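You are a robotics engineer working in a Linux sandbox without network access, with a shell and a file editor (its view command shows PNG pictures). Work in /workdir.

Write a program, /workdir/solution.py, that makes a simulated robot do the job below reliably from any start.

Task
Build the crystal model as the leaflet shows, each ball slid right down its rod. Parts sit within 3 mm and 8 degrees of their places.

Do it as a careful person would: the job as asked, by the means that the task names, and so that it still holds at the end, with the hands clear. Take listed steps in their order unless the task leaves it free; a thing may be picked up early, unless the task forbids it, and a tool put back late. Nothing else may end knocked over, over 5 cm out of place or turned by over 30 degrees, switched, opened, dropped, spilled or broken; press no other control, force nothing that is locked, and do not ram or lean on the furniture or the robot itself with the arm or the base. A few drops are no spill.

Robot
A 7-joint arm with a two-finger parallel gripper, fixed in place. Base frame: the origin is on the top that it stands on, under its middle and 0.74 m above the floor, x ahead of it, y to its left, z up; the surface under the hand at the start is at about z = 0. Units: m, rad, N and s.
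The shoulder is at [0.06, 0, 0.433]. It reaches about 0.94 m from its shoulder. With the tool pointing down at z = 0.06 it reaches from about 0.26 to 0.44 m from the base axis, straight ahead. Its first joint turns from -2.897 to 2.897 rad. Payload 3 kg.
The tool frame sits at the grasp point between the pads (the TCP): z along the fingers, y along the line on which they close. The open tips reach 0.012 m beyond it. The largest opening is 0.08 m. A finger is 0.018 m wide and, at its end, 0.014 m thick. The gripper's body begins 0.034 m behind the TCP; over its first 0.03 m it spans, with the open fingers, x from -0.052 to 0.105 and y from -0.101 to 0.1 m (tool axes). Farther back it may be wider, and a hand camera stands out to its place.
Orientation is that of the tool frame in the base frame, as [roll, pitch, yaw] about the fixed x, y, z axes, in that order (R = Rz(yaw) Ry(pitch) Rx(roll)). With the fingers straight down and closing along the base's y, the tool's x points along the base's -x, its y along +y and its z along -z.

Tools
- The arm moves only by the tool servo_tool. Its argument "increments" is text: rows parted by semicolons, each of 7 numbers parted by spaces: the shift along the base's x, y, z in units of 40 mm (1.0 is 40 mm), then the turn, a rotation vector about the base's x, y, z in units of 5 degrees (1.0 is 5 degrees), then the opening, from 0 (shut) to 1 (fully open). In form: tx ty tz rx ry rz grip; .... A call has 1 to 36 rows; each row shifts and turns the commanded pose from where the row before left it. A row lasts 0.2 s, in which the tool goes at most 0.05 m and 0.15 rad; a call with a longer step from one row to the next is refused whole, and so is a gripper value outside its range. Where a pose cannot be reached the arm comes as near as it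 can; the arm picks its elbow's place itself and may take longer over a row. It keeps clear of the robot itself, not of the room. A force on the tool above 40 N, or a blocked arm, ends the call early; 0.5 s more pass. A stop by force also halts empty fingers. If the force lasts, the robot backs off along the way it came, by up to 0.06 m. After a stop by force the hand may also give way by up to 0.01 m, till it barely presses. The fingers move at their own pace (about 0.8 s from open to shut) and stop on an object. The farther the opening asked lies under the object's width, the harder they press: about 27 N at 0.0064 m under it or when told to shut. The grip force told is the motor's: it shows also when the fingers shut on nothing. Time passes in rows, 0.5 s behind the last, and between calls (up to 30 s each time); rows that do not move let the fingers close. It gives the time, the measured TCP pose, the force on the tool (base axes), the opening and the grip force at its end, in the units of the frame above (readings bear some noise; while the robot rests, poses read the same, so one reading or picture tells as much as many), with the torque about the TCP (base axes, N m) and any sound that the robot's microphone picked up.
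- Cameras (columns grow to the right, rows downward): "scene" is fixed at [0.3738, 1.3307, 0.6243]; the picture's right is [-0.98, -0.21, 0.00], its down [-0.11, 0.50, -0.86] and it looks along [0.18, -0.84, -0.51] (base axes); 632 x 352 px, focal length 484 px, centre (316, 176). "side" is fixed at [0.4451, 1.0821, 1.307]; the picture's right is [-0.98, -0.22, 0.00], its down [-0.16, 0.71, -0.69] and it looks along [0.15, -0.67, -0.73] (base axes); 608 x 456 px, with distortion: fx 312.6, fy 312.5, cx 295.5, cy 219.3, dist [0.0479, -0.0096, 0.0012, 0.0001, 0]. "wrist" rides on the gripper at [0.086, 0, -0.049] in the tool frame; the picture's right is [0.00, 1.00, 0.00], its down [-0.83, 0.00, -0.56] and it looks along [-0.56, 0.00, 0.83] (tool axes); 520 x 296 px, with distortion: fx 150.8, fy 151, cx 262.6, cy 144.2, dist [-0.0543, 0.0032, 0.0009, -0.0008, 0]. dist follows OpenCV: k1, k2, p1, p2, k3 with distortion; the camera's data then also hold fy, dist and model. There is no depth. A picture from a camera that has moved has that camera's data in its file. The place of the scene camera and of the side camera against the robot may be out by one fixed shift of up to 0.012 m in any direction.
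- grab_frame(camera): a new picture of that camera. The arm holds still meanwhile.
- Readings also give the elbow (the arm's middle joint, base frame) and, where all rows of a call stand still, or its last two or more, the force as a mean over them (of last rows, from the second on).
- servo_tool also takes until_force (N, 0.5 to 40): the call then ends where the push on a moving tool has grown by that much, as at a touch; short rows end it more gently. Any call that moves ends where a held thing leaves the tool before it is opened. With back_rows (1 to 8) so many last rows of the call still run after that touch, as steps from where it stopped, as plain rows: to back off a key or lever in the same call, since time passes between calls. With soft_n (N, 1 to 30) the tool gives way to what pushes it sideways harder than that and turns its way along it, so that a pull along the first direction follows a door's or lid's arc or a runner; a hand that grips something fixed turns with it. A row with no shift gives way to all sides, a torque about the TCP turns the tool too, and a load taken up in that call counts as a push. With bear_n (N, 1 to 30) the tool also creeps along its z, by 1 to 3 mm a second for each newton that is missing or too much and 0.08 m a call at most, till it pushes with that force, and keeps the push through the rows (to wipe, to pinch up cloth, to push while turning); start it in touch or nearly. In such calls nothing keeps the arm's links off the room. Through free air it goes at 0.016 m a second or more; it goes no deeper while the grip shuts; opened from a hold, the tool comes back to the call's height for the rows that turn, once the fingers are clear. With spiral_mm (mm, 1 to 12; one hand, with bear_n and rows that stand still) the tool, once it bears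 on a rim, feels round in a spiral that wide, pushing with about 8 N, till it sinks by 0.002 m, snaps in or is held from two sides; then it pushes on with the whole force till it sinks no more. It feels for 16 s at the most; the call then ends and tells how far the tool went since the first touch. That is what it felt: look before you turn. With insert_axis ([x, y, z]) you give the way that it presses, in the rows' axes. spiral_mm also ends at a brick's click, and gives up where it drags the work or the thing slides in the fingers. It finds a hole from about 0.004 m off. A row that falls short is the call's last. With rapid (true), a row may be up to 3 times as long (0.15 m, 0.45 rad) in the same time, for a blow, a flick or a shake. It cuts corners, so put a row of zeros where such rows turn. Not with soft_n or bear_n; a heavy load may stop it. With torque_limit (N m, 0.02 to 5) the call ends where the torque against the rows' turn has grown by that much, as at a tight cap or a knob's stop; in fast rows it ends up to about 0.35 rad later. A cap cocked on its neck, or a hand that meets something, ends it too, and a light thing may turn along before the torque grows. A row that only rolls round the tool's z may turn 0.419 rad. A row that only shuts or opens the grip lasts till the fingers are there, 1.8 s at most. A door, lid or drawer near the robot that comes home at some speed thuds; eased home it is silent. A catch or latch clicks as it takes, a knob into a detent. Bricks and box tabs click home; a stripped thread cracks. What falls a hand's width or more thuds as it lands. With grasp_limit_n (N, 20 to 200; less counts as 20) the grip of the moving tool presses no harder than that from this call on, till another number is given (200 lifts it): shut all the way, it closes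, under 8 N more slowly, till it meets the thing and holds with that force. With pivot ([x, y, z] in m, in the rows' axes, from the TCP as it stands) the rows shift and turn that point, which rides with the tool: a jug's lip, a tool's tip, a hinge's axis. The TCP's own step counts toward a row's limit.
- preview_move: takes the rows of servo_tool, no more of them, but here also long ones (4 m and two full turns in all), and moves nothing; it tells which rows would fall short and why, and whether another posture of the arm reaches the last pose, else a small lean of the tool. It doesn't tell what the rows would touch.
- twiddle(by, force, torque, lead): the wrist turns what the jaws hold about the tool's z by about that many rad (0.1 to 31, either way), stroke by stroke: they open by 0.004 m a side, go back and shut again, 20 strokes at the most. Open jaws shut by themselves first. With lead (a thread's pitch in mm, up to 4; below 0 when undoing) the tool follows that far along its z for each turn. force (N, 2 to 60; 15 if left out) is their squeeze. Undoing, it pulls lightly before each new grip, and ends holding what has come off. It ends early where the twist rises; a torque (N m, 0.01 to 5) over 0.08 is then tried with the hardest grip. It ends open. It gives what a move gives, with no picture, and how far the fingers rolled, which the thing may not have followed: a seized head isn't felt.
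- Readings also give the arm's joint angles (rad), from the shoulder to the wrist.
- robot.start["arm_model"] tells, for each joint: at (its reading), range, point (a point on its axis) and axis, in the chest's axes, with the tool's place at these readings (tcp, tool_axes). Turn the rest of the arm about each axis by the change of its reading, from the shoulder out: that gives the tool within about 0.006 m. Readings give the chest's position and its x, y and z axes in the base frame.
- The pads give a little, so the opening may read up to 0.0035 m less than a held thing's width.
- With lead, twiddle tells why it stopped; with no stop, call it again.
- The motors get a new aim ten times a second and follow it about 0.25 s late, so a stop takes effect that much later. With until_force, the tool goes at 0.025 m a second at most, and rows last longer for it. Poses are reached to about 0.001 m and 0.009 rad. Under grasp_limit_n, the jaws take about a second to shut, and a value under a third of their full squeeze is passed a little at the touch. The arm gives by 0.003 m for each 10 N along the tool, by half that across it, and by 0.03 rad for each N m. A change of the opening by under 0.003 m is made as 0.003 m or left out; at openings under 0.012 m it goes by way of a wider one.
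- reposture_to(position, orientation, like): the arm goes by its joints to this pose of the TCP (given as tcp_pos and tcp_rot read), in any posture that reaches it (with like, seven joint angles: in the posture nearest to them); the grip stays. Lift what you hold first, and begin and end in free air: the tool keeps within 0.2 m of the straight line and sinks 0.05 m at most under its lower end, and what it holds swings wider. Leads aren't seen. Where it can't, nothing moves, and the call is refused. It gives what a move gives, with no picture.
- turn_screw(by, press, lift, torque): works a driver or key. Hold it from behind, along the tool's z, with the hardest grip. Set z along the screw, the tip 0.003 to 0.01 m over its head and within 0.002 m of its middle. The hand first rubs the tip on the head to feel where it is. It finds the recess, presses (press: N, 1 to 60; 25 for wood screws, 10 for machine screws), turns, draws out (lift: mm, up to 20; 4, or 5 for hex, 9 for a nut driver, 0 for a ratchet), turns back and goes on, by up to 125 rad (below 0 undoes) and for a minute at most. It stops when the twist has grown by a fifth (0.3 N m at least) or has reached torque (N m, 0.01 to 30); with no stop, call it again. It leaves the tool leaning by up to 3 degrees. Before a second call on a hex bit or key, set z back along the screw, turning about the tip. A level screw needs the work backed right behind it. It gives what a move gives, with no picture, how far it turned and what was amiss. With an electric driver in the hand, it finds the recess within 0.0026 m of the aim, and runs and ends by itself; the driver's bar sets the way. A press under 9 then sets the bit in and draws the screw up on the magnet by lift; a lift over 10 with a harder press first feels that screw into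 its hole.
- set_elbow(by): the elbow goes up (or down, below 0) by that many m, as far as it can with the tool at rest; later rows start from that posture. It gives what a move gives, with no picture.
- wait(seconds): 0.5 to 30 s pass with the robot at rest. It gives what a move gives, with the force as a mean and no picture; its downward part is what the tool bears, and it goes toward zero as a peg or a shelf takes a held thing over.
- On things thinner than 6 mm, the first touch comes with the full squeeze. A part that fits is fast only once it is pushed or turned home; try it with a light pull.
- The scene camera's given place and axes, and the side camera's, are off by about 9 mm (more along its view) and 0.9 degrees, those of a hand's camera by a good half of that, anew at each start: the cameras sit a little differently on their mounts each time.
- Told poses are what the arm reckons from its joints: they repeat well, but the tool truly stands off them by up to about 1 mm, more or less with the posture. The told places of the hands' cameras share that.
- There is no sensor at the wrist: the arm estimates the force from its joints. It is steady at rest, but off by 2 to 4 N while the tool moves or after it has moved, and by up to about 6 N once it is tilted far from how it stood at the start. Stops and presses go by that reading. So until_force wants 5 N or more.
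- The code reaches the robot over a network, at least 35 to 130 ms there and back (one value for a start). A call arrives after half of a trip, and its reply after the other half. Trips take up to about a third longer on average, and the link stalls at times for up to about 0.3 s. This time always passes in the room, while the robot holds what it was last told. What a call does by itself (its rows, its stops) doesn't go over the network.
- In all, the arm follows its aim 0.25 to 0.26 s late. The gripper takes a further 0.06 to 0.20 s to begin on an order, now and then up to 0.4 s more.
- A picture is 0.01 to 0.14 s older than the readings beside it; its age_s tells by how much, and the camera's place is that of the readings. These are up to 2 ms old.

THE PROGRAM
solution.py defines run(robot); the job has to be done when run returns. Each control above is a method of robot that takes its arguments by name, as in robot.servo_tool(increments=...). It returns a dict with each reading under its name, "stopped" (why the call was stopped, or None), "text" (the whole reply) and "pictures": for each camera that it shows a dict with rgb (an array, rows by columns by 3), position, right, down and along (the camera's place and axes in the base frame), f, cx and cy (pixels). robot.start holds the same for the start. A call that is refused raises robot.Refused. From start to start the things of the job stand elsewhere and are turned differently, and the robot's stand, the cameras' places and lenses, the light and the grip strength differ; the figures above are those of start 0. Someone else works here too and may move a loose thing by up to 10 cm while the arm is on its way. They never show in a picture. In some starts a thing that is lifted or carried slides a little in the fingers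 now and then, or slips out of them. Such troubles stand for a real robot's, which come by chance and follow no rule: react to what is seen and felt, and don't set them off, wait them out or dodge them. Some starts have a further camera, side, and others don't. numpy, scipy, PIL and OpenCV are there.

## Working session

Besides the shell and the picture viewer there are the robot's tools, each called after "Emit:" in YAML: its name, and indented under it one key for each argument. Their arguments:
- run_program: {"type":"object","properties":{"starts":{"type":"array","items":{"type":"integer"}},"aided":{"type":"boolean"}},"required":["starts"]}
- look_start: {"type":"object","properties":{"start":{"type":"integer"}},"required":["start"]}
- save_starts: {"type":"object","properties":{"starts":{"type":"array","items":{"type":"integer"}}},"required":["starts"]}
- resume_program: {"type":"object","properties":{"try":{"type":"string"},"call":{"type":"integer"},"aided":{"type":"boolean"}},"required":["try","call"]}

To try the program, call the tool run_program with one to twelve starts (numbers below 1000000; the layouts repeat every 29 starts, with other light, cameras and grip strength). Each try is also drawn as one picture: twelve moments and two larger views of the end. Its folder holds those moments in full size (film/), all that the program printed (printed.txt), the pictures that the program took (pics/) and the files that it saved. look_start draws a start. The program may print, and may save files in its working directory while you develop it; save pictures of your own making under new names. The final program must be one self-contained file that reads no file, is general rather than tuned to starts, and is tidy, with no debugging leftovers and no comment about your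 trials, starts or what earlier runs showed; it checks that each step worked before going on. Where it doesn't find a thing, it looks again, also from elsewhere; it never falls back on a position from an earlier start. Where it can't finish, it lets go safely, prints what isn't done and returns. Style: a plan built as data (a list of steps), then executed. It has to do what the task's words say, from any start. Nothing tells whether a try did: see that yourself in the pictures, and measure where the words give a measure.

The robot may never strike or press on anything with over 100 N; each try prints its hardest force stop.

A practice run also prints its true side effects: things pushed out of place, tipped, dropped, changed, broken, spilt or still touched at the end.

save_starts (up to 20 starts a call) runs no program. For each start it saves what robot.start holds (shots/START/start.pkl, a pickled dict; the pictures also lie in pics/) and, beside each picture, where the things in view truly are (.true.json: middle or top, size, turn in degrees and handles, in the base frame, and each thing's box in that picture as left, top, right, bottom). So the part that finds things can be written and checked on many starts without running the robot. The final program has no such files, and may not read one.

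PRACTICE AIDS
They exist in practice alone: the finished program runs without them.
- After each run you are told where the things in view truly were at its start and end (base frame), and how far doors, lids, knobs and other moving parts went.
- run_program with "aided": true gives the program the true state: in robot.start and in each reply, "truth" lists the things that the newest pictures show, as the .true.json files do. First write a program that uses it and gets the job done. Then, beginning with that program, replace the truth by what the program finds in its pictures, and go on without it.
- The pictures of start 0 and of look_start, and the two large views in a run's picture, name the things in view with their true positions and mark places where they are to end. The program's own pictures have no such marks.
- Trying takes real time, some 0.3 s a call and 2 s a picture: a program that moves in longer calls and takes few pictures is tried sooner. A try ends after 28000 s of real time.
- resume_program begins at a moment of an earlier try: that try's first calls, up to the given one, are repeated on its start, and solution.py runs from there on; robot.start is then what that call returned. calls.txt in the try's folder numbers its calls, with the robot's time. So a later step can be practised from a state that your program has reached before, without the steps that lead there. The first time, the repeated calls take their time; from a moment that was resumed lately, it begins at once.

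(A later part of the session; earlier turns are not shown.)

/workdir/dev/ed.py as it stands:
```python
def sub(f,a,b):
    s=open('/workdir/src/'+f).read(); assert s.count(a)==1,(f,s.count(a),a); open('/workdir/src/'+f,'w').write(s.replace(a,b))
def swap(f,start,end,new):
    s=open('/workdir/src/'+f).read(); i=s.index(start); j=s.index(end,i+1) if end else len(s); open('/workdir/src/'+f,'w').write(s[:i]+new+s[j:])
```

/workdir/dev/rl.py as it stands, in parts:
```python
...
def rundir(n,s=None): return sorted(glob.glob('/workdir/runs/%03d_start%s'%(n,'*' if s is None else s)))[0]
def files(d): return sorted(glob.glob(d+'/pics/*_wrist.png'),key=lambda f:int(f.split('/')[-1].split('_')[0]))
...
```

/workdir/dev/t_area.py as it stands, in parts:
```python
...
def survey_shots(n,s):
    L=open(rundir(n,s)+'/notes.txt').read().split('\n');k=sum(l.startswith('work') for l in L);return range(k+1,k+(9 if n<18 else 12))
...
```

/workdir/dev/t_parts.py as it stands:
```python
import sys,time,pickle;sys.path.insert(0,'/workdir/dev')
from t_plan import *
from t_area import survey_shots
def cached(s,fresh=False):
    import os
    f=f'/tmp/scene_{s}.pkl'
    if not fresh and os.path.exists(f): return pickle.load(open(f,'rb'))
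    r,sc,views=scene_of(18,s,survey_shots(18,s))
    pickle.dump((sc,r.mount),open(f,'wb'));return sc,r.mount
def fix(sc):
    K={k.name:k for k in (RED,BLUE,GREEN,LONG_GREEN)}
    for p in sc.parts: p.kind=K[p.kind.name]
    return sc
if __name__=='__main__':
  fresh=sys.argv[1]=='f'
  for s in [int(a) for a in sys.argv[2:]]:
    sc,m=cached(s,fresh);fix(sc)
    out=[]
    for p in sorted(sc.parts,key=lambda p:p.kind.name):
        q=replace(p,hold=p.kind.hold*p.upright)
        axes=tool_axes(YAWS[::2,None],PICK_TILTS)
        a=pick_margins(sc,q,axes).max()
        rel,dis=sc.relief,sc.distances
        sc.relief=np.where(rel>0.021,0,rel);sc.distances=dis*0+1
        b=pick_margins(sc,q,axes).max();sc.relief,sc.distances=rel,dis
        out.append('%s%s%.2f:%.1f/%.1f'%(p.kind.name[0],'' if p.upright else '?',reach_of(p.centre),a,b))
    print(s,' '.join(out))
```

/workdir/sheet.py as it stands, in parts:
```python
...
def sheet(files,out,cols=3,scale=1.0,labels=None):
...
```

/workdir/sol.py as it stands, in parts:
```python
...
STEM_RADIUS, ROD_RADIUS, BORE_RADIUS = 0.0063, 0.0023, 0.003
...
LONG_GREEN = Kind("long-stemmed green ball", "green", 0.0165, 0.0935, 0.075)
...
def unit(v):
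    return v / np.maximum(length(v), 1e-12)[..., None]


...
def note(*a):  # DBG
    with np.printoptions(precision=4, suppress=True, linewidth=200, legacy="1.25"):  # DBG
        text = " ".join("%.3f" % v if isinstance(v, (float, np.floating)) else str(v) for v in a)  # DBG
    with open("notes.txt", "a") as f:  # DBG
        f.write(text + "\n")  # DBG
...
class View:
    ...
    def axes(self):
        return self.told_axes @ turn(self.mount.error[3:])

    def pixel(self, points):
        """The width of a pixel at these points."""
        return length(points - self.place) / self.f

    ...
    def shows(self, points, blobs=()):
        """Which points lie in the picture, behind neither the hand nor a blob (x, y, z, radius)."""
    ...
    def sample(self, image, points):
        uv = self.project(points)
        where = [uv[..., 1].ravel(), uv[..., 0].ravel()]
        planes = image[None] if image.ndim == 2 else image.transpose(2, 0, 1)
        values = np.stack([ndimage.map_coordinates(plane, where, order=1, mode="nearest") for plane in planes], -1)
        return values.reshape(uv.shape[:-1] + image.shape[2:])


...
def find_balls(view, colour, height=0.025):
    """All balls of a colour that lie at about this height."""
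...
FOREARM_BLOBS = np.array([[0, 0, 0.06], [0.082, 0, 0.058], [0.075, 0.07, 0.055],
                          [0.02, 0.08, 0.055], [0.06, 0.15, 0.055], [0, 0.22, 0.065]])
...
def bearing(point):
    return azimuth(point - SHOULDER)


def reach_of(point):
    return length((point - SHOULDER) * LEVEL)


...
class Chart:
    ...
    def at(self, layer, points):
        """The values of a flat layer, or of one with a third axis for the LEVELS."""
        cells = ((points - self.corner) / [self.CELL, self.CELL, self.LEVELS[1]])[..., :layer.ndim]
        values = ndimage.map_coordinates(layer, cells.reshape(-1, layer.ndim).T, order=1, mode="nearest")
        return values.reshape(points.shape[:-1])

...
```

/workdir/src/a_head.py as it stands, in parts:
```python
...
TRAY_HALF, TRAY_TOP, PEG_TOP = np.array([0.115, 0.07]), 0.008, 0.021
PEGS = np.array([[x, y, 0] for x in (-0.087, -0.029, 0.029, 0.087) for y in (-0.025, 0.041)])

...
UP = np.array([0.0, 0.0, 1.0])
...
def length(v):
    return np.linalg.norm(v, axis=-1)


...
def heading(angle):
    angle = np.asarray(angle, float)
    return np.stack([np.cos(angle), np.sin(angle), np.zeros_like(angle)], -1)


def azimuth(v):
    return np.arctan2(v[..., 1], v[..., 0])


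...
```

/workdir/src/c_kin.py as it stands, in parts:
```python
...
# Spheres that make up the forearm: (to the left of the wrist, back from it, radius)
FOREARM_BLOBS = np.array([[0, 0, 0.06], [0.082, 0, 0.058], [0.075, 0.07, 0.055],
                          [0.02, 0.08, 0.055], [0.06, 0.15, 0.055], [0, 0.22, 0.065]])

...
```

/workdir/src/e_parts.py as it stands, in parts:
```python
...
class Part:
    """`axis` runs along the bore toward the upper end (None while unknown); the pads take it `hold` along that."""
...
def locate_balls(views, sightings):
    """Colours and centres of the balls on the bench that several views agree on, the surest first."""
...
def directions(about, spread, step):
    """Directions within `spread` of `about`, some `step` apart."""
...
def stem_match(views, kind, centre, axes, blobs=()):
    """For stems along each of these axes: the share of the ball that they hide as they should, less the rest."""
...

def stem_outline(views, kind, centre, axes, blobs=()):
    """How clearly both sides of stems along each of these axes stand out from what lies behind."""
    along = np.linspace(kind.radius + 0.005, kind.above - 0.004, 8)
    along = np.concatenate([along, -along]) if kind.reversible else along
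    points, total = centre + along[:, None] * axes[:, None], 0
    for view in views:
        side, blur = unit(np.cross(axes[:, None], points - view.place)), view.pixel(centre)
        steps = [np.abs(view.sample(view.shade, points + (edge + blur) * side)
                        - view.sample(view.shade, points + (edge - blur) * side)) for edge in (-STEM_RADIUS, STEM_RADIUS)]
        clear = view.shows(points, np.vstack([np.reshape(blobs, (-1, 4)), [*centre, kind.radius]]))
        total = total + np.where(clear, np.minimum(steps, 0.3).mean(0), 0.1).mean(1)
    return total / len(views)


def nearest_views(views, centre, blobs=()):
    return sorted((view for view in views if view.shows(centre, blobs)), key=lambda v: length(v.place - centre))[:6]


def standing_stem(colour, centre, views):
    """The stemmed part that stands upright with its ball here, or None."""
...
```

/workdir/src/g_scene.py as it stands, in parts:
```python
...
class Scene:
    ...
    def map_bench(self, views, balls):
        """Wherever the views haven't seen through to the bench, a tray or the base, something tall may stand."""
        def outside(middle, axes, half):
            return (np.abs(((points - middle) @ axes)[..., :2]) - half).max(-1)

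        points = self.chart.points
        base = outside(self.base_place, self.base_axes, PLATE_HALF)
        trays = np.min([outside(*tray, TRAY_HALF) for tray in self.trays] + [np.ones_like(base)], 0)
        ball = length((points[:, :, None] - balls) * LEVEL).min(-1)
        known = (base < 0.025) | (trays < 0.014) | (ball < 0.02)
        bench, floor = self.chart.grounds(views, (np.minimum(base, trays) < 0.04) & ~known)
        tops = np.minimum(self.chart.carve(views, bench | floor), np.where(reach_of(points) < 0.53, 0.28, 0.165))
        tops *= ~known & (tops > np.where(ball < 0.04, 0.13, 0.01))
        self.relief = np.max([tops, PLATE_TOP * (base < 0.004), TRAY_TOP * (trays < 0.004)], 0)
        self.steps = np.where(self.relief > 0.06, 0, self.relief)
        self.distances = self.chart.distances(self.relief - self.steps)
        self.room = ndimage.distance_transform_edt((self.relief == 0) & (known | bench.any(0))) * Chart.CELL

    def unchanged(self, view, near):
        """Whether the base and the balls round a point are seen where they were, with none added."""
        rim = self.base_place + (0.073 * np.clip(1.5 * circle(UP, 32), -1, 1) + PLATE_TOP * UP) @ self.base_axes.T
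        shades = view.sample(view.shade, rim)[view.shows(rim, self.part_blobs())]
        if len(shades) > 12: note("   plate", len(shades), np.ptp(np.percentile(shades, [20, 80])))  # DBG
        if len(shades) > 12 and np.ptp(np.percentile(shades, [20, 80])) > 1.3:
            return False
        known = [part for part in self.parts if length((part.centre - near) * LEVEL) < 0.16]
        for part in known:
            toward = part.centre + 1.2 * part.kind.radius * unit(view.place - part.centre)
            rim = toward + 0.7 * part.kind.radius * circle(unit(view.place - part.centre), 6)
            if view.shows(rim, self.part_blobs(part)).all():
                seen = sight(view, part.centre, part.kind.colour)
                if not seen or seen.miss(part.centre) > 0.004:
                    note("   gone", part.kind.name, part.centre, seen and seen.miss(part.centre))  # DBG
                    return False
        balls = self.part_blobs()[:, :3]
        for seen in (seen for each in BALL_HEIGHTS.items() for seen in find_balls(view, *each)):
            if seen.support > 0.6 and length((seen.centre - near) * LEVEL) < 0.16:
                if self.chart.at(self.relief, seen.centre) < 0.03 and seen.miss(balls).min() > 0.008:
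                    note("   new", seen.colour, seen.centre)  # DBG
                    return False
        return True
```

View /tmp/a.png

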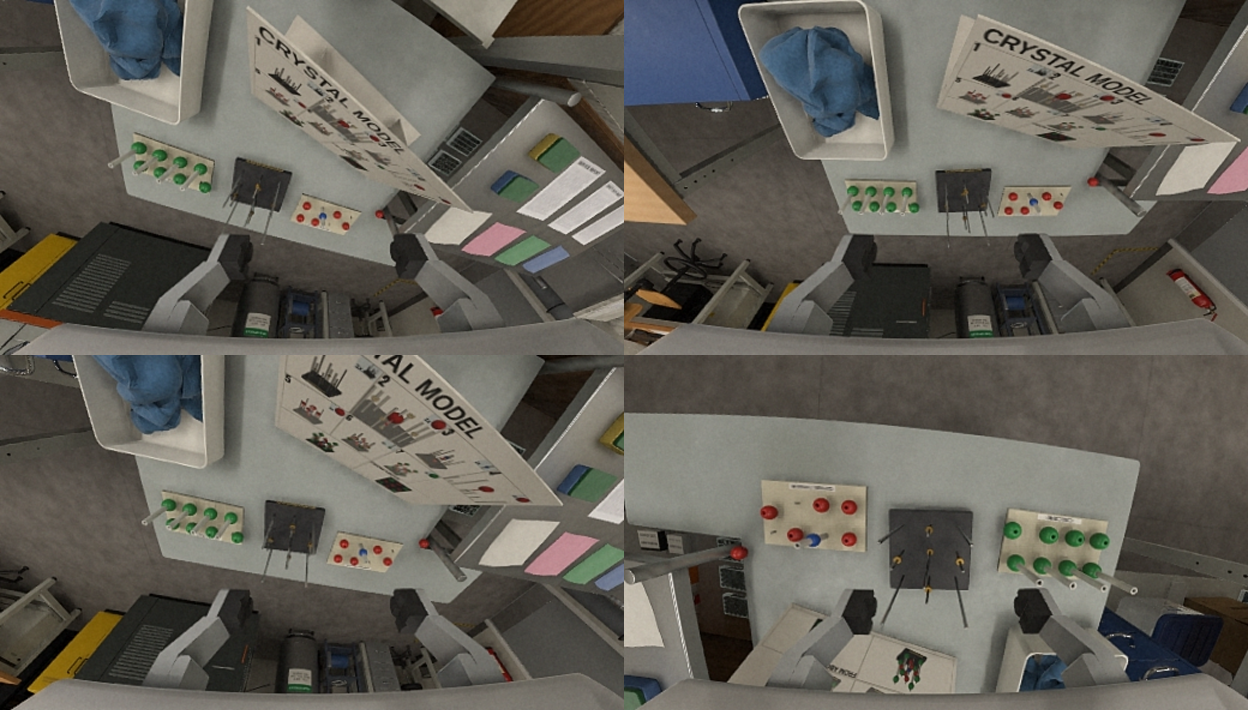

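```bash
cd /workdir && python - <<'EOF'
import sys;sys.path.insert(0,'dev')
from ed import *
sub('g_scene.py','''        self.relief = np.max([tops, PLATE''','''        tops = np.minimum(tops, self.leaflet(points[ndimage.binary_dilation(tops == 0) & (tops > 0)]))
        self.relief = np.max([tops, PLATE''')
sub('g_scene.py','''    def unchanged(''','''    def leaflet(self, outline):
        """Heights that the leaflet stays under: it leans back from the straight edge that faces the base."""
        outline = outline[(reach_of(outline) < 0.62) & (length(outline - self.base_place) < 0.42)]
        if len(outline) < 50:
            return np.inf
        fronts = heading(bearing(self.base_place) + np.radians(np.arange(-45, 46)))
        offsets = fronts @ outline.T
        counts = np.array([(np.abs(row[:, None] - row) < 0.004).sum(1) for row in offsets])
        k, i = np.unravel_index(np.argmax(counts), counts.shape)
        side, depth = np.cross(UP, fronts[k]), offsets[k, i] - self.chart.points @ fronts[k]
        along = np.sort(outline[np.abs(offsets[k] - offsets[k, i]) < 0.008] @ side)
        foot = max(np.split(along, np.flatnonzero(np.diff(along) > 0.04) + 1), key=len)
        note("   leaflet", np.degrees(azimuth(fronts[k])), offsets[k, i], foot[0], foot[-1], np.ptp(foot))  # DBG
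        behind = (depth > 0) & (np.abs(self.chart.points @ side - (foot[0] + foot[-1]) / 2) < np.ptp(foot) / 2)
        return np.where(behind & (0.7 < np.ptp(foot) / LEAFLET_WIDTH < 1.1), 0.012 + LEAFLET_SLOPE * depth, np.inf)

    def unchanged(''')
sub('a_head.py','PEGS = np.array(','LEAFLET_WIDTH, LEAFLET_SLOPE = 0.42, 1.5\nPEGS = np.array(')
EOF
./build.sh; rm -f /tmp/sm/notes.txt; (python dev/t_cart.py f 0 4 13 14 > /tmp/o1 2>&1 &  python dev/t_cart.py f 17 24 11 20 > /tmp/o2 2>&1; wait); cat /tmp/o1 /tmp/o2; grep leaflet /tmp/sm/notes.txt
python - <<'EOF'
import sys;sys.path.insert(0,'/workdir/dev')
from t_parts import *
sc,m=cached(24);F=np.array([[0.448,0.139,0.227],[0.421,0.217,0.225],[0.414,0.207,0.294],[0.432,0.155,0.306]]);print('real contact',sc.chart.at(sc.distances,F)-FOREARM_BLOBS[:4,2])
F=files(rundir(19,14));G=files(rundir(19,0))
sheet([F[61],F[62]]+[G[k] for k in (98,99,100,101)],'/tmp/a.png',2,1.15)
EOF
dev/n.sh 19 14 | grep -A3 -B3 "way down was blocked" | cut -c1-200; grep -A1 '^   id green \[0.3' runs/019_start0/notes.txt | head -6
```

```text
0 r r 0.73 post 0.055 | pick 0.32 yaw 60 tilt 39 real -0.1 | carry 0.72 yaw -89 tilt -21 real 0.9 2.6
4 r r 0.78 post 0.077 | pick 0.19 yaw 59 tilt 20 real 0.9 | carry 0.78 yaw 54 tilt 24 real 0.8 2.7
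13 r r 0.77 post 0.055 | pick -0.16 yaw 49 tilt 35 real -0.7 | carry -0.12 yaw -120 tilt -21 real 0.9 2.8
13 p r 0.81 post 0.878 | turn none | carry 0.34 yaw 171 tilt -16 real 0.5 2.7
14 r r 0.74 post 0.064 |  | carry -0.23 yaw -101 tilt -21 real 0.8 1.6
14 r r 0.80 post 0.065 |  | carry -0.05 yaw 60 tilt 39 real 0.3 1.6
17 r r 0.77 post 0.090 |  | carry 0.96 yaw -123 tilt -11 real 0.9 1.4
24 r r 0.79 post 0.045 |  | carry -0.34 yaw -126 tilt -21 real 0.2 1.5
11 r r 0.73 post 0.049 | pick -0.18 yaw 40 tilt 39 real -0.6 | carry -0.16 yaw -94 tilt -21 real 0.4 1.9
20 r r 0.78 post 0.090 | pick 0.53 yaw 63 tilt 39 real 0.6 | carry 0.81 yaw 63 tilt 24 real 0.8 2.8
   leaflet 45.346 0.473 -0.129 0.286 0.416
   leaflet 32.846 0.460 -0.120 0.299 0.419
   leaflet -13.972 0.419 0.108 0.518 0.409
   leaflet 8.544 0.530 -0.092 0.325 0.416
   leaflet 16.485 0.499 -0.207 0.192 0.399
   leaflet 54.836 0.509 -0.205 0.220 0.425
   leaflet -8.664 0.443 -0.027 0.390 0.417
   leaflet 36.495 0.495 -0.096 0.320 0.416
real contact [0.046 0.009 0.046 0.078]
 seat None (array([0.8, -0.5, -0.7]), 0.9, 0.984375) true err [0.4 -0.5 -0.4] tilt 180 # 56
 inspect red ball [0.1 0.7 0.0] [0. 0. 1.] true err [1.6 -0.6 0.9] tilt 0 # 61
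pick red ball [0.1 0.7 0.0] r 0.742 room -0.488 tilt 30.000 t 307.100
TROUBLE the way down was blocked STOP
 base [-1.4 -1.6 -0.0] 0.833
 ss green [0.6 0.4 0.0] -0.163 0.002
 ss green [0.701 0.3 0.0] -0.167 0.002
   id green [0.3574 0.499  0.0173] 6 hole 0.078 -0.075 85.913
   st green [0.3574 0.499  0.0173] 6 stem 0.006 [0.0917 0.9955 0.0221]
--
   id green [0.3571 0.4986 0.0178] 5 hole 0.439 0.004 81.507
   st green [0.3571 0.4986 0.0178] 5 stem 0.010 [ 0.1024  0.9819 -0.1595]
--
```

View /tmp/a.png

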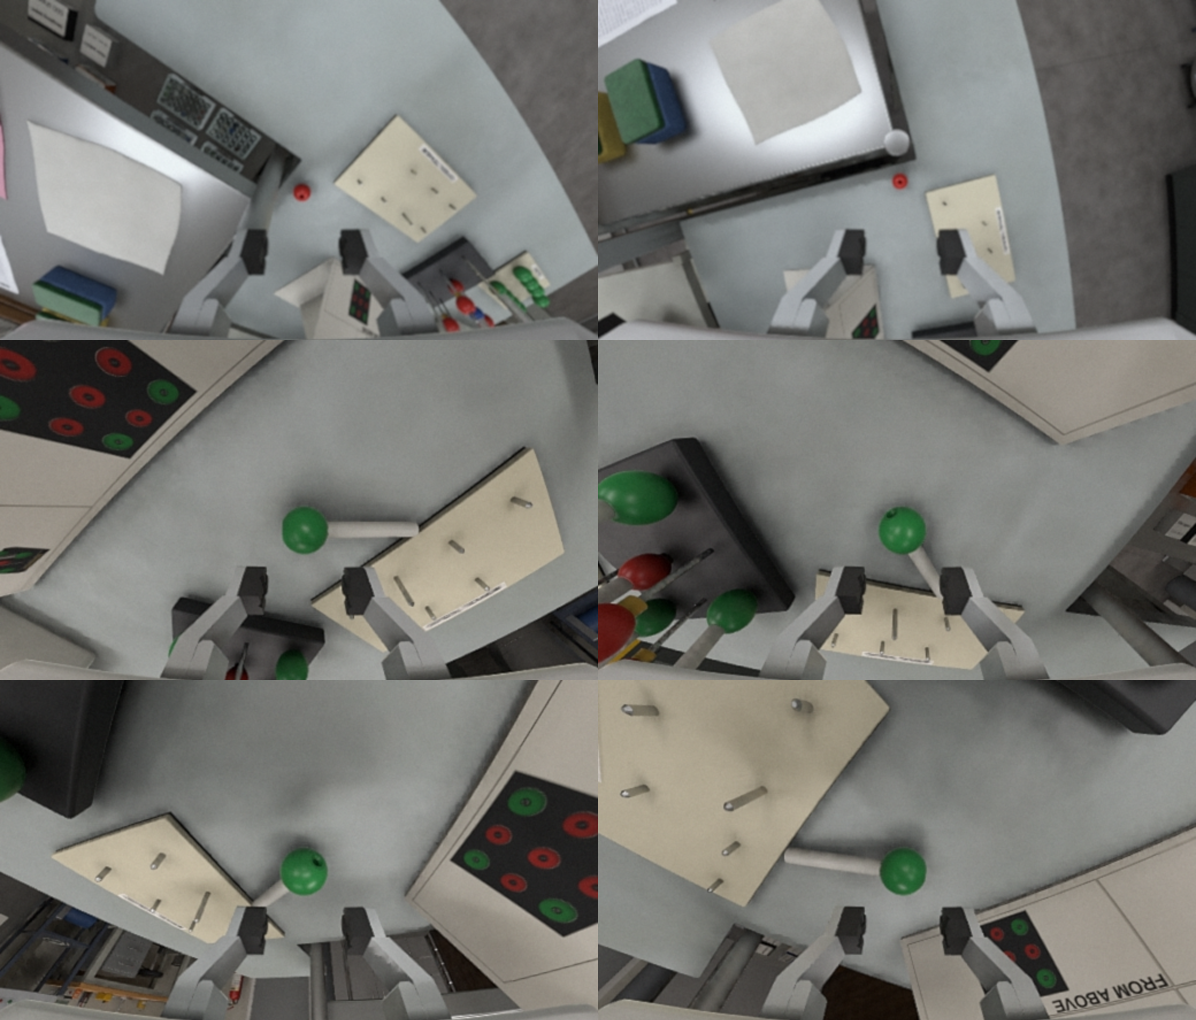

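```bash
cd /workdir && python - <<'EOF'
import sys;sys.path.insert(0,'dev')
from ed import *
sub('c_kin.py','''FOREARM_BLOBS = np.array([[0, 0, 0.06], [0.082, 0, 0.058], [0.075, 0.07, 0.055],
                          [0.02, 0.08, 0.055], [0.06, 0.15, 0.055], [0, 0.22, 0.065]])''','''FOREARM_BLOBS = np.array([[0, 0, 0.065], [0.082, 0, 0.07], [0.075, 0.07, 0.07],
                          [0.02, 0.08, 0.065], [0.06, 0.15, 0.07], [0, 0.22, 0.075]])''')
swap('e_parts.py','def stem_outline(','def nearest_views(','''def stem_outline(views, kind, centre, axes, blobs=()):
    """How clearly stems along each of these axes stand out, on both sides, as grey bars on what lies behind."""
    along = np.linspace(kind.radius + 0.005, kind.above - 0.004, 8)
    along = np.concatenate([along, -along]) if kind.reversible else along
    points, blobs = centre + along[:, None] * axes[:, None], np.vstack([np.reshape(blobs, (-1, 4)), [*centre, kind.radius]])
    total = count = 0
    for view in views:
        side, blur = unit(np.cross(axes[:, None], points - view.place)), view.pixel(centre)
        offsets = np.array([-1, 1])[:, None] * [STEM_RADIUS + 1.2 * blur, max(0.7 * STEM_RADIUS - 0.7 * blur, 0)]
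        tints = np.log(view.sample(view.rgb, points + offsets[..., None, None, None] * side) + 10)
        steps = length(tints[:, 0] - tints[:, 1]).min(0) * (np.ptp(tints[:, 1].mean(0), axis=-1) < 0.2)
        clear = view.shows(points, blobs)
        total, count = total + np.minimum(steps, 0.25) * clear, count + clear
    scores = total / (count + 0.5)
    return 0.5 * scores.mean(1) + 0.5 * np.percentile(scores, 25, axis=1)


''')
EOF
./build.sh; cat > dev/t_stem.py <<'EOF'
import sys;sys.path.insert(0,'/workdir/dev')
from t_parts import *
def test(n,s,shots,label,only=None):
    r=Run(n,s);views=[r.view(k) for k in shots];T=r.R[shots[-1]][1]
    balls=locate_balls(views,[x for v in views for x in find_balls(v,'green',0.023)])
    blobs=np.concatenate([np.zeros((0,4))]+[Part(LONG_GREEN,c,UP).blobs() for _,c in balls if standing_stem('green',c,views)])
    out=[]
    for _,c in balls:
        if standing_stem('green',c,views) or (only is not None and length(c-only)>0.03): continue
        V=nearest_views(views,c,blobs);axes=directions(UP,np.radians(110),0.07);axes=axes[axes[:,2]<0.8]
        if not V: continue
        o=stem_outline(V,LONG_GREEN,c,axes,blobs);m=stem_match(V,LONG_GREEN,c,axes,blobs);k=np.argmax(o+m)
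        out.append('%.3f/%.3f%s'%(o[k],m[k],axes[k].round(2) if o[k]>0.08 else ''))
    print(n,s,label,' '.join(out))
if __name__=='__main__':
    test(19,0,range(87,98),'survey');test(19,0,range(122,133),'survey')
    for k in (98,133): test(19,0,range(k,k+5),'inspect',np.array([0.357,0.499,0.017]))
    for k in (103,108,117): test(19,0,range(k,k+5),'plain inspect')
    for k in (120,128,136,144): test(19,4,range(k,k+5),'plain inspect')
    for s in (0,4,13,14,17,24,11,20):
        r=Run(18,s);sc,m=cached(s)
        import rl;old=rl.Run.__init__
        def init(self,n,st,e=m.error): old(self,n,st);self.mount.error=e
        rl.Run.__init__=init;test(18,s,survey_shots(18,s),'survey');rl.Run.__init__=old
EOF
python dev/t_stem.py
```

```text
19 0 survey 0.096/-0.001[ 0.87 -0.48 -0.14] 0.109/0.000[ 0.89 -0.43 -0.18] 0.092/-0.005[-0.73  0.6  -0.32] 0.229/0.004[ 0.07  0.99 -0.09] 0.102/-0.009[-0.26  0.97  0.02]
19 0 survey 0.104/-0.001[ 0.87 -0.48 -0.14] 0.106/0.000[ 0.9  -0.38 -0.22] 0.095/-0.006[-0.19  0.97 -0.12] 0.224/0.004[ 0.07  0.99 -0.09] 0.099/-0.003[-0.24  0.96 -0.17]
19 0 inspect 0.208/0.010[ 0.07  0.99 -0.09]
19 0 inspect 0.215/0.009[ 0.07  0.99 -0.09]
19 0 plain inspect 0.072/-0.022 0.079/-0.001 0.058/0.000 0.033/-0.001
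19 0 plain inspect 0.066/-0.006 0.072/-0.030 0.043/-0.002 0.050/-0.015
19 0 plain inspect 0.074/-0.006 0.045/-0.011 0.064/-0.015 0.066/-0.006
19 4 plain inspect 0.034/-0.005
19 4 plain inspect 0.047/-0.003
19 4 plain inspect 0.032/-0.007
19 4 plain inspect 0.015/0.000
18 0 survey 0.104/0.000[ 0.89 -0.43 -0.18] 0.112/0.000[ 0.9  -0.38 -0.22] 0.087/-0.005[-0.17  0.94 -0.3 ] 0.099/-0.017[-0.24  0.96 -0.17]
18 4 survey 0.103/-0.000[ 0.34 -0.94 -0.01] 0.059/-0.000 0.091/-0.003[ 0.54  0.78 -0.32] 0.115/0.000[ 0.37 -0.9  -0.24]
18 13 survey 0.056/-0.000 0.060/-0.000 0.049/-0.001 0.066/-0.005
18 14 survey 0.110/-0.000[-0.92 -0.33 -0.22] 0.106/-0.000[ 0.91 -0.42  0.  ] 0.084/-0.013[-0.35  0.93 -0.07] 0.088/-0.006[-0.25  0.93 -0.28]
18 17 survey 0.038/-0.001 0.033/0.000 0.033/0.000 0.025/-0.000
18 24 survey 0.077/-0.000 0.057/-0.000 0.048/-0.001 0.044/-0.008
18 11 survey 0.120/-0.000[ 0.48 -0.84 -0.25] 0.089/-0.011[ 0.52  0.82 -0.25] 0.109/-0.001[ 0.47 -0.88 -0.03] 0.080/0.000[ 0.52 -0.84 -0.19]
18 20 survey 0.058/-0.008 0.042/0.000 0.039/-0.002 0.038/-0.004
```

```bash
cd /workdir && wc -l src/*.py && cat src/a_head.py src/b_view.py
```

```text
  130 src/a_head.py
    9 src/a_idbg.py
  265 src/b_view.py
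   72 src/c_kin.py
   74 src/d_arm.py
  274 src/e_parts.py
  160 src/f_base.py
  186 src/g_scene.py
  236 src/h_plan.py
   59 src/h_route.py
  424 src/i_job.py
 1889 total
"""Builds the crystal model of the leaflet, with the wrist camera as the only eye."""
from collections import Counter
from contextlib import suppress
from dataclasses import dataclass, replace
from functools import cached_property
from itertools import product

import cv2
import numpy as np
from scipy import ndimage
from scipy.optimize import least_squares
from scipy.spatial.transform import Rotation, Slerp


# ---------------------------------------------------------------- the kit and the plan (m)

@dataclass(frozen=True)
class Kind:
    """A bored ball. Its ends lie `below` and `above` the ball's centre, and the pads take it at `hold`."""
    name: str
    colour: str
    below: float
    above: float
    hold: float

    @property
    def radius(self):
        return RADIUS[self.colour]

    @property
    def stemmed(self):
        return self.above > self.radius

    @property
    def reversible(self):
        return self.above == self.below

    def depth(self, rise):
        """How far the part reaches under its ball's centre, when its axis has this upward share."""
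        ends = np.maximum(self.below * rise, -self.above * rise) + STEM_RADIUS * np.sqrt(1.000001 - rise ** 2)
        return np.maximum(ends, self.radius * (np.abs(rise) < 0.9))


@dataclass(frozen=True)
class Step:
    """A part goes on one of these rods, where its ball ends at this height."""
    kind: Kind
    rods: tuple
    height: float
    where: str


RADIUS = {"red": 0.015, "green": 0.018, "blue": 0.013}
BALL_HEIGHTS = {"red": 0.02, "green": 0.023, "blue": 0.04}
STEM_RADIUS, ROD_RADIUS, BORE_RADIUS = 0.0063, 0.0023, 0.003
COUNTERSINK_RADIUS, COUNTERSINK_DEPTH = 0.0045, 0.002
RED = Kind("red ball", "red", 0.0135, 0.0135, 0.0)
BLUE = Kind("two-stemmed blue ball", "blue", 0.0415, 0.0415, 0.025)
LONG_GREEN = Kind("long-stemmed green ball", "green", 0.0165, 0.0935, 0.075)
GREEN = Kind("plain green ball", "green", 0.0165, 0.0165, 0.0)

PLATE_HALF, PLATE_FOOT, PLATE_TOP, PITCH = 0.085, 0.005, 0.020, 0.055
TIPS = np.array([[0, 0, 0.176]]
                + [[x * PITCH, y * PITCH, 0.120] for x, y in ((1, 0), (0, 1), (-1, 0), (0, -1))]
                + [[x * PITCH, y * PITCH, 0.176] for x, y in ((1, 1), (-1, 1), (-1, -1), (1, -1))])
COLLARS = np.array([0.026] + 4 * [0.081] + 4 * [0.022])
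CENTRE, FACES, CORNERS = (0,), (1, 2, 3, 4), (5, 6, 7, 8)
TRAY_HALF, TRAY_TOP, PEG_TOP = np.array([0.115, 0.07]), 0.008, 0.021
LEAFLET_WIDTH, LEAFLET_SLOPE = 0.42, 1.5
PEGS = np.array([[x, y, 0] for x in (-0.087, -0.029, 0.029, 0.087) for y in (-0.025, 0.041)])

PLAN = ([Step(RED, CENTRE, 0.038, "the foot of the centre rod"),
         Step(BLUE, CENTRE, 0.093, "the centre rod"),
         Step(RED, CENTRE, 0.148, "the top of the centre rod")]
        + 4 * [Step(RED, FACES, 0.093, "a short rod")]
        + 4 * [Step(LONG_GREEN, CORNERS, 0.038, "the foot of a corner rod")]
        + 4 * [Step(GREEN, CORNERS, 0.148, "the top of a corner rod")])


# ---------------------------------------------------------------- vectors

UP = np.array([0.0, 0.0, 1.0])
LEVEL = np.array([1.0, 1.0, 0.0])


def length(v):
    return np.linalg.norm(v, axis=-1)


def unit(v):
    return v / np.maximum(length(v), 1e-12)[..., None]


def dot(a, b):
    return (a * b).sum(-1)


def angle_between(a, b):
    return np.arccos(np.clip(dot(a, b), -1, 1))


def across(d):
    """Two unit vectors square to d and to each other."""
    a = unit(np.cross(d, np.where(np.abs(d[..., :1]) < 0.8, [1.0, 0.0, 0.0], [0.0, 1.0, 0.0])))
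    return a, np.cross(d, a)


def circle(d, count):
    """Unit vectors all round the direction d, along a new last-but-one axis."""
    a, b = across(d)
    around = np.linspace(0, 2 * np.pi, count, endpoint=False)[:, None]
    return np.cos(around) * a[..., None, :] + np.sin(around) * b[..., None, :]


def heading(angle):
    angle = np.asarray(angle, float)
    return np.stack([np.cos(angle), np.sin(angle), np.zeros_like(angle)], -1)


def azimuth(v):
    return np.arctan2(v[..., 1], v[..., 0])


def turn(vector):
    return Rotation.from_rotvec(vector).as_matrix()


def turn_onto(a, b):
    """The shortest turn that takes the direction a to b."""
    return turn(unit(np.cross(a, b)) * angle_between(a, b))


# ---------------------------------------------------------------- pictures

def told_axes(picture):
    return Rotation.from_matrix(np.column_stack([picture["right"], picture["down"], picture["along"]])).as_matrix()


def tool_pose(reply):
    return np.array(reply["tcp_pos"], float), Rotation.from_euler("xyz", reply["tcp_rot"]).as_matrix()


class Mount:
    """How the camera's told pose follows from the tool's, and the `error` (shift, turn) that is found in it."""

    def __init__(self):
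        self.slopes, self.offsets, self.turns = [0.1 * np.eye(6)[3:]], [np.zeros(3)], []
        self.place, self.shift, self.axes = np.zeros(3), np.zeros(3), np.eye(3)
        self.error = np.zeros(6)

    def learn(self, picture, place, axes):
        """The camera is told to be at `place` on the tool, and off that by one `shift` in the base frame."""
        self.slopes.append(np.hstack([axes, np.eye(3)]))
        self.offsets.append(picture["position"] - place)
        self.turns.append(axes.T @ told_axes(picture))
        fit = np.linalg.lstsq(np.vstack(self.slopes), np.concatenate(self.offsets), rcond=None)[0]
        self.place, self.shift, self.axes = fit[:3], fit[3:], Rotation.from_matrix(self.turns).mean().as_matrix()


class View:
    """A wrist picture with the poses of the camera and the tool."""

    def __init__(self, picture, mount):
        raw = np.asarray(picture["rgb"], np.float32)
        self.rgb = cv2.GaussianBlur(raw, (0, 0), 0.5)
        self.light = cv2.GaussianBlur((raw / 255) ** 2.2, (0, 0), 0.5)
        self.mount = mount
        self.position, self.told_axes = np.asarray(picture["position"], float), told_axes(picture)
        self.f = float(picture["f"])
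        self.lens = np.array([[self.f, 0, picture["cx"]], [0, picture.get("fy", self.f), picture["cy"]], [0, 0, 1]])
        self.dist = np.asarray(picture.get("dist", np.zeros(5)), float)

    @cached_property
    def masks(self):
        return {colour: is_colour(self.rgb, colour).astype(np.float32) for colour in RADIUS}

    @cached_property
    def shade(self):
        return np.log(self.light.sum(-1) + 0.003)

    @cached_property
    def slope(self):
        smooth = cv2.GaussianBlur(np.log(self.rgb + 3), (0, 0), 0.7)
        return length(np.concatenate(np.gradient(smooth, axis=(0, 1)), -1)) / np.sqrt(3)

    @cached_property
    def chroma(self):
        """Log strength of the colour, which highlights don't change."""
        return np.log(np.ptp(self.light, axis=-1) + 0.002)

    @property
    def told_place(self):
        return self.position - self.mount.shift

    @property
    def tool_axes(self):
        return self.told_axes @ self.mount.axes.T

    @property
    def tool_place(self):
        return self.told_place - self.tool_axes @ self.mount.place

    @property
    def place(self):
        return self.told_place + self.told_axes @ self.mount.error[:3]

    @property
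    def axes(self):
        return self.told_axes @ turn(self.mount.error[3:])

    def pixel(self, points):
        """The width of a pixel at these points."""
        return length(points - self.place) / self.f

    def project(self, points):
        """Pixels of points in the base frame; far off the picture for those it can't see."""
        c = (points - self.place) @ self.axes
        depth = np.maximum(c[..., 2], 1e-6)
        x, y = c[..., 0] / depth, c[..., 1] / depth
        r2 = np.minimum(x * x + y * y, 7.0)
        k1, k2, p1, p2, k3 = self.dist
        gain = 1 + r2 * (k1 + r2 * (k2 + r2 * k3))
        u = x * gain + 2 * p1 * x * y + p2 * (r2 + 2 * x * x)
        v = y * gain + 2 * p2 * x * y + p1 * (r2 + 2 * y * y)
        uv = np.stack([u, v], -1) * np.diag(self.lens)[:2] + self.lens[:2, 2] - 0.5
        return np.where((r2 < 7.0)[..., None], uv, -99.0)

    def rays(self, uv):
        flat = cv2.undistortPointsIter(np.asarray(uv, float).reshape(-1, 1, 2) + 0.5, self.lens, self.dist,
                                       None, None, (cv2.TERM_CRITERIA_COUNT, 20, 0)).reshape(-1, 2)
        return unit(np.column_stack([flat, np.ones(len(flat))])) @ self.axes.T

    def frames(self, points):
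        uv = self.project(points)
        return ((uv >= 1) & (uv <= np.array(self.rgb.shape[1::-1]) - 2)).all(-1)

    def shows(self, points, blobs=()):
        """Which points lie in the picture, behind neither the hand nor a blob (x, y, z, radius)."""
        eye = (self.place - self.tool_place) @ self.tool_axes
        ray = (points - self.place) @ self.tool_axes
        share = (eye[0] + 0.011) / np.maximum(-ray[..., 0], 1e-9)
        y, z = eye[1] + share * ray[..., 1], eye[2] + share * ray[..., 2]
        seen = self.frames(points) & ~((share < 1) & (z < 0.016) & ((np.abs(y) < 0.075) | (z < -0.025)))
        if len(blobs):
            ray, to = unit(points - self.place), blobs[:, :3] - self.place
            along = ray @ to.T
            near = dot(to, to) - along ** 2 < (blobs[:, 3] + 2 * along / self.f) ** 2
            seen &= ~(near & (along > 0) & (along < length(points - self.place)[..., None])).any(-1)
        return seen

    def sample(self, image, points):
        uv = self.project(points)
        where = [uv[..., 1].ravel(), uv[..., 0].ravel()]
        planes = image[None] if image.ndim == 2 else image.transpose(2, 0, 1)
        values = np.stack([ndimage.map_coordinates(plane, where, order=1, mode="nearest") for plane in planes], -1)
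        return values.reshape(uv.shape[:-1] + image.shape[2:])


def is_colour(rgb, colour):
    r, g, b = rgb[..., 0], rgb[..., 1], rgb[..., 2]
    if colour == "red":
        return (r > 1.8 * g + 6) & (r > 1.8 * b + 6)
    if colour == "green":
        return (g > 1.35 * r + 5) & (g > 1.2 * b + 4)
    return (b > 1.4 * r + 6) & (b > 1.25 * g + 4)


def peak(curves, where, span=7):
    """The middle of each curve's highest hump, among the places `where`."""
    near = np.abs(np.arange(curves.shape[-1]) - curves.argmax(-1)[..., None]) <= span
    weight = np.maximum(curves - 0.4 * curves.max(-1, keepdims=True), 0) * near + 1e-12
    return dot(weight, where) / weight.sum(-1)


# ---------------------------------------------------------------- balls in one picture

@dataclass
class Sighting:
    """The outline of a ball in one view: a cone with its axis in the camera's frame."""
    view: View
    colour: str
    axis: np.ndarray
    angle: float
    support: float

    @property
    def ray(self):
        return self.view.axes @ self.axis

    @property
    def distance(self):
        return RADIUS[self.colour] / np.sin(self.angle)

    @property
    def centre(self):
        return self.view.place + self.ray * self.distance

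    def at_height(self, z):
        return self.view.place + self.ray * (z - self.view.place[2]) / self.ray[2]

    def miss(self, point):
        return length(np.cross(point - self.view.place, self.ray))

    def fits(self, centre, tolerance):
        """Whether a ball at this centre has the direction and the size that were seen."""
        return self.miss(centre) < tolerance and abs(length(centre - self.view.place) / self.distance - 1) < 0.15


def rim_points(view, ray, angle, colour, reach):
    """Rays on the ball's rim, searched within `reach` pixels of the given cone."""
    outward = circle(ray, 64)
    steps = np.arange(-reach - 2.5, reach + 2.51, 0.25)
    angles = angle + steps / view.f
    points = view.place + np.cos(angles)[:, None] * ray + np.sin(angles)[:, None] * outward[:, None]
    profiles = view.sample(view.rgb, points)
    slopes = length(np.diff(view.sample(view.light, points), axis=1))
    coloured = is_colour(profiles, colour)
    found = []
    for k in np.flatnonzero(view.frames(points).all(1)):
        ends = np.flatnonzero(coloured[k, :-1] & ~coloured[k, 1:])
        ends = ends[(ends >= 7) & (ends < len(steps) - 10)]
        if not len(ends):
            continue
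        end = ends[np.argmin(np.abs(steps[ends]))]
        inner, outer = profiles[k, end - 7:end - 3].mean(0), profiles[k, end + 7:end + 11].mean(0)
        if length(outer - inner) > 25 and is_colour(inner, colour) and not is_colour(outer, colour):
            edge = angle + peak(slopes[k, end - 5:end + 10], steps[end - 5:end + 10] + 0.125) / view.f
            found.append(np.cos(edge) * ray + np.sin(edge) * outward[k])
    return np.array(found)


def fit_cone(rays, angle, pixel):
    """The cone of about that angle on which most of the rays lie."""
    picks = np.random.default_rng(0).integers(len(rays), size=(200, 3))
    picks = rays[picks[(np.diff(np.sort(picks), axis=1) > 1).all(1)]]
    axes = np.cross(picks[:, 1] - picks[:, 0], picks[:, 2] - picks[:, 0])
    axes = unit(axes * np.sign(dot(axes, picks[:, 0]))[:, None])
    angles = angle_between(axes, picks[:, 0])
    misses = (angle_between(axes[:, None], rays) - angles[:, None]) / pixel
    score = np.exp(-(misses / 0.4) ** 2).sum(1) * (np.abs(angles / angle - 1) < 0.25)
    if not len(score) or score.max() < 8:
        return None
    miss = misses[np.argmax(score)]
    for _ in range(4):
        weight = np.exp(-(miss / 0.6) ** 2)
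        plane = np.linalg.lstsq(rays * weight[:, None], weight, rcond=None)[0]
        axis, angle = unit(plane), np.arccos(min(1 - 1e-9, 1 / length(plane)))
        miss = (angle_between(rays, axis) - angle) / pixel
    return axis, angle, (np.abs(miss) < 0.55).sum() / 64


def sight(view, centre, colour, reach=3.0):
    """Measures the ball that is expected at `centre`, or gives None."""
    distance = length(centre - view.place)
    if distance < 2 * RADIUS[colour] or not view.frames(centre):
        return None
    ray, angle = unit(centre - view.place), np.arcsin(RADIUS[colour] / distance)
    for span in (reach, 1.5):
        rim = rim_points(view, ray, angle, colour, span)
        cone = fit_cone(rim, angle, 1 / view.f) if len(rim) >= 16 else None
        if cone is None:
            return None
        ray, angle, support = cone
    return Sighting(view, colour, ray @ view.axes, angle, support) if support > 0.33 else None


def ball_cover(view, centres, colour):
    """How well the colour fills the outline of a ball at each of these places, and ends there."""
    ring = RADIUS[colour] * circle(unit(centres - view.place), 16)
    cover = [view.sample(view.masks[colour], centres[:, None] + size * ring).mean(1) for size in (0.5, 0.8, 1.35)]
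    return 0.3 * cover[0] + 0.7 * cover[1] - 0.8 * cover[2]


def find_balls(view, colour, height=0.025):
    """All balls of a colour that lie at about this height."""
    rows, columns = np.nonzero(cv2.morphologyEx(view.masks[colour], cv2.MORPH_CLOSE, np.ones((7, 7))))
    keep = (rows + columns) % 2 == 0
    if not keep.any():
        return []
    rays = view.rays(np.column_stack([columns[keep], rows[keep]]))
    rays = rays[rays[:, 2] < -0.3]
    distances = (height - view.place[2]) / rays[:, 2]
    centres = view.place + rays * distances[:, None]
    score, found = ball_cover(view, centres, colour) * in_reach(centres), []
    for _ in range(24):
        if score.max(initial=0) < 0.4:
            break
        best = np.argmax(score)
        angle = RADIUS[colour] / distances[best]
        score[rays @ rays[best] > np.cos(0.9 * angle)] = 0
        seen = sight(view, centres[best], colour, reach=max(2.5, 0.3 * view.f * angle))
        if seen and abs(seen.angle - angle) < 0.7 / view.f + 0.14 * seen.angle:
            if all(angle_between(seen.ray, other.ray) > 0.6 * seen.angle for other in found):
                found.append(seen)
    return found
```

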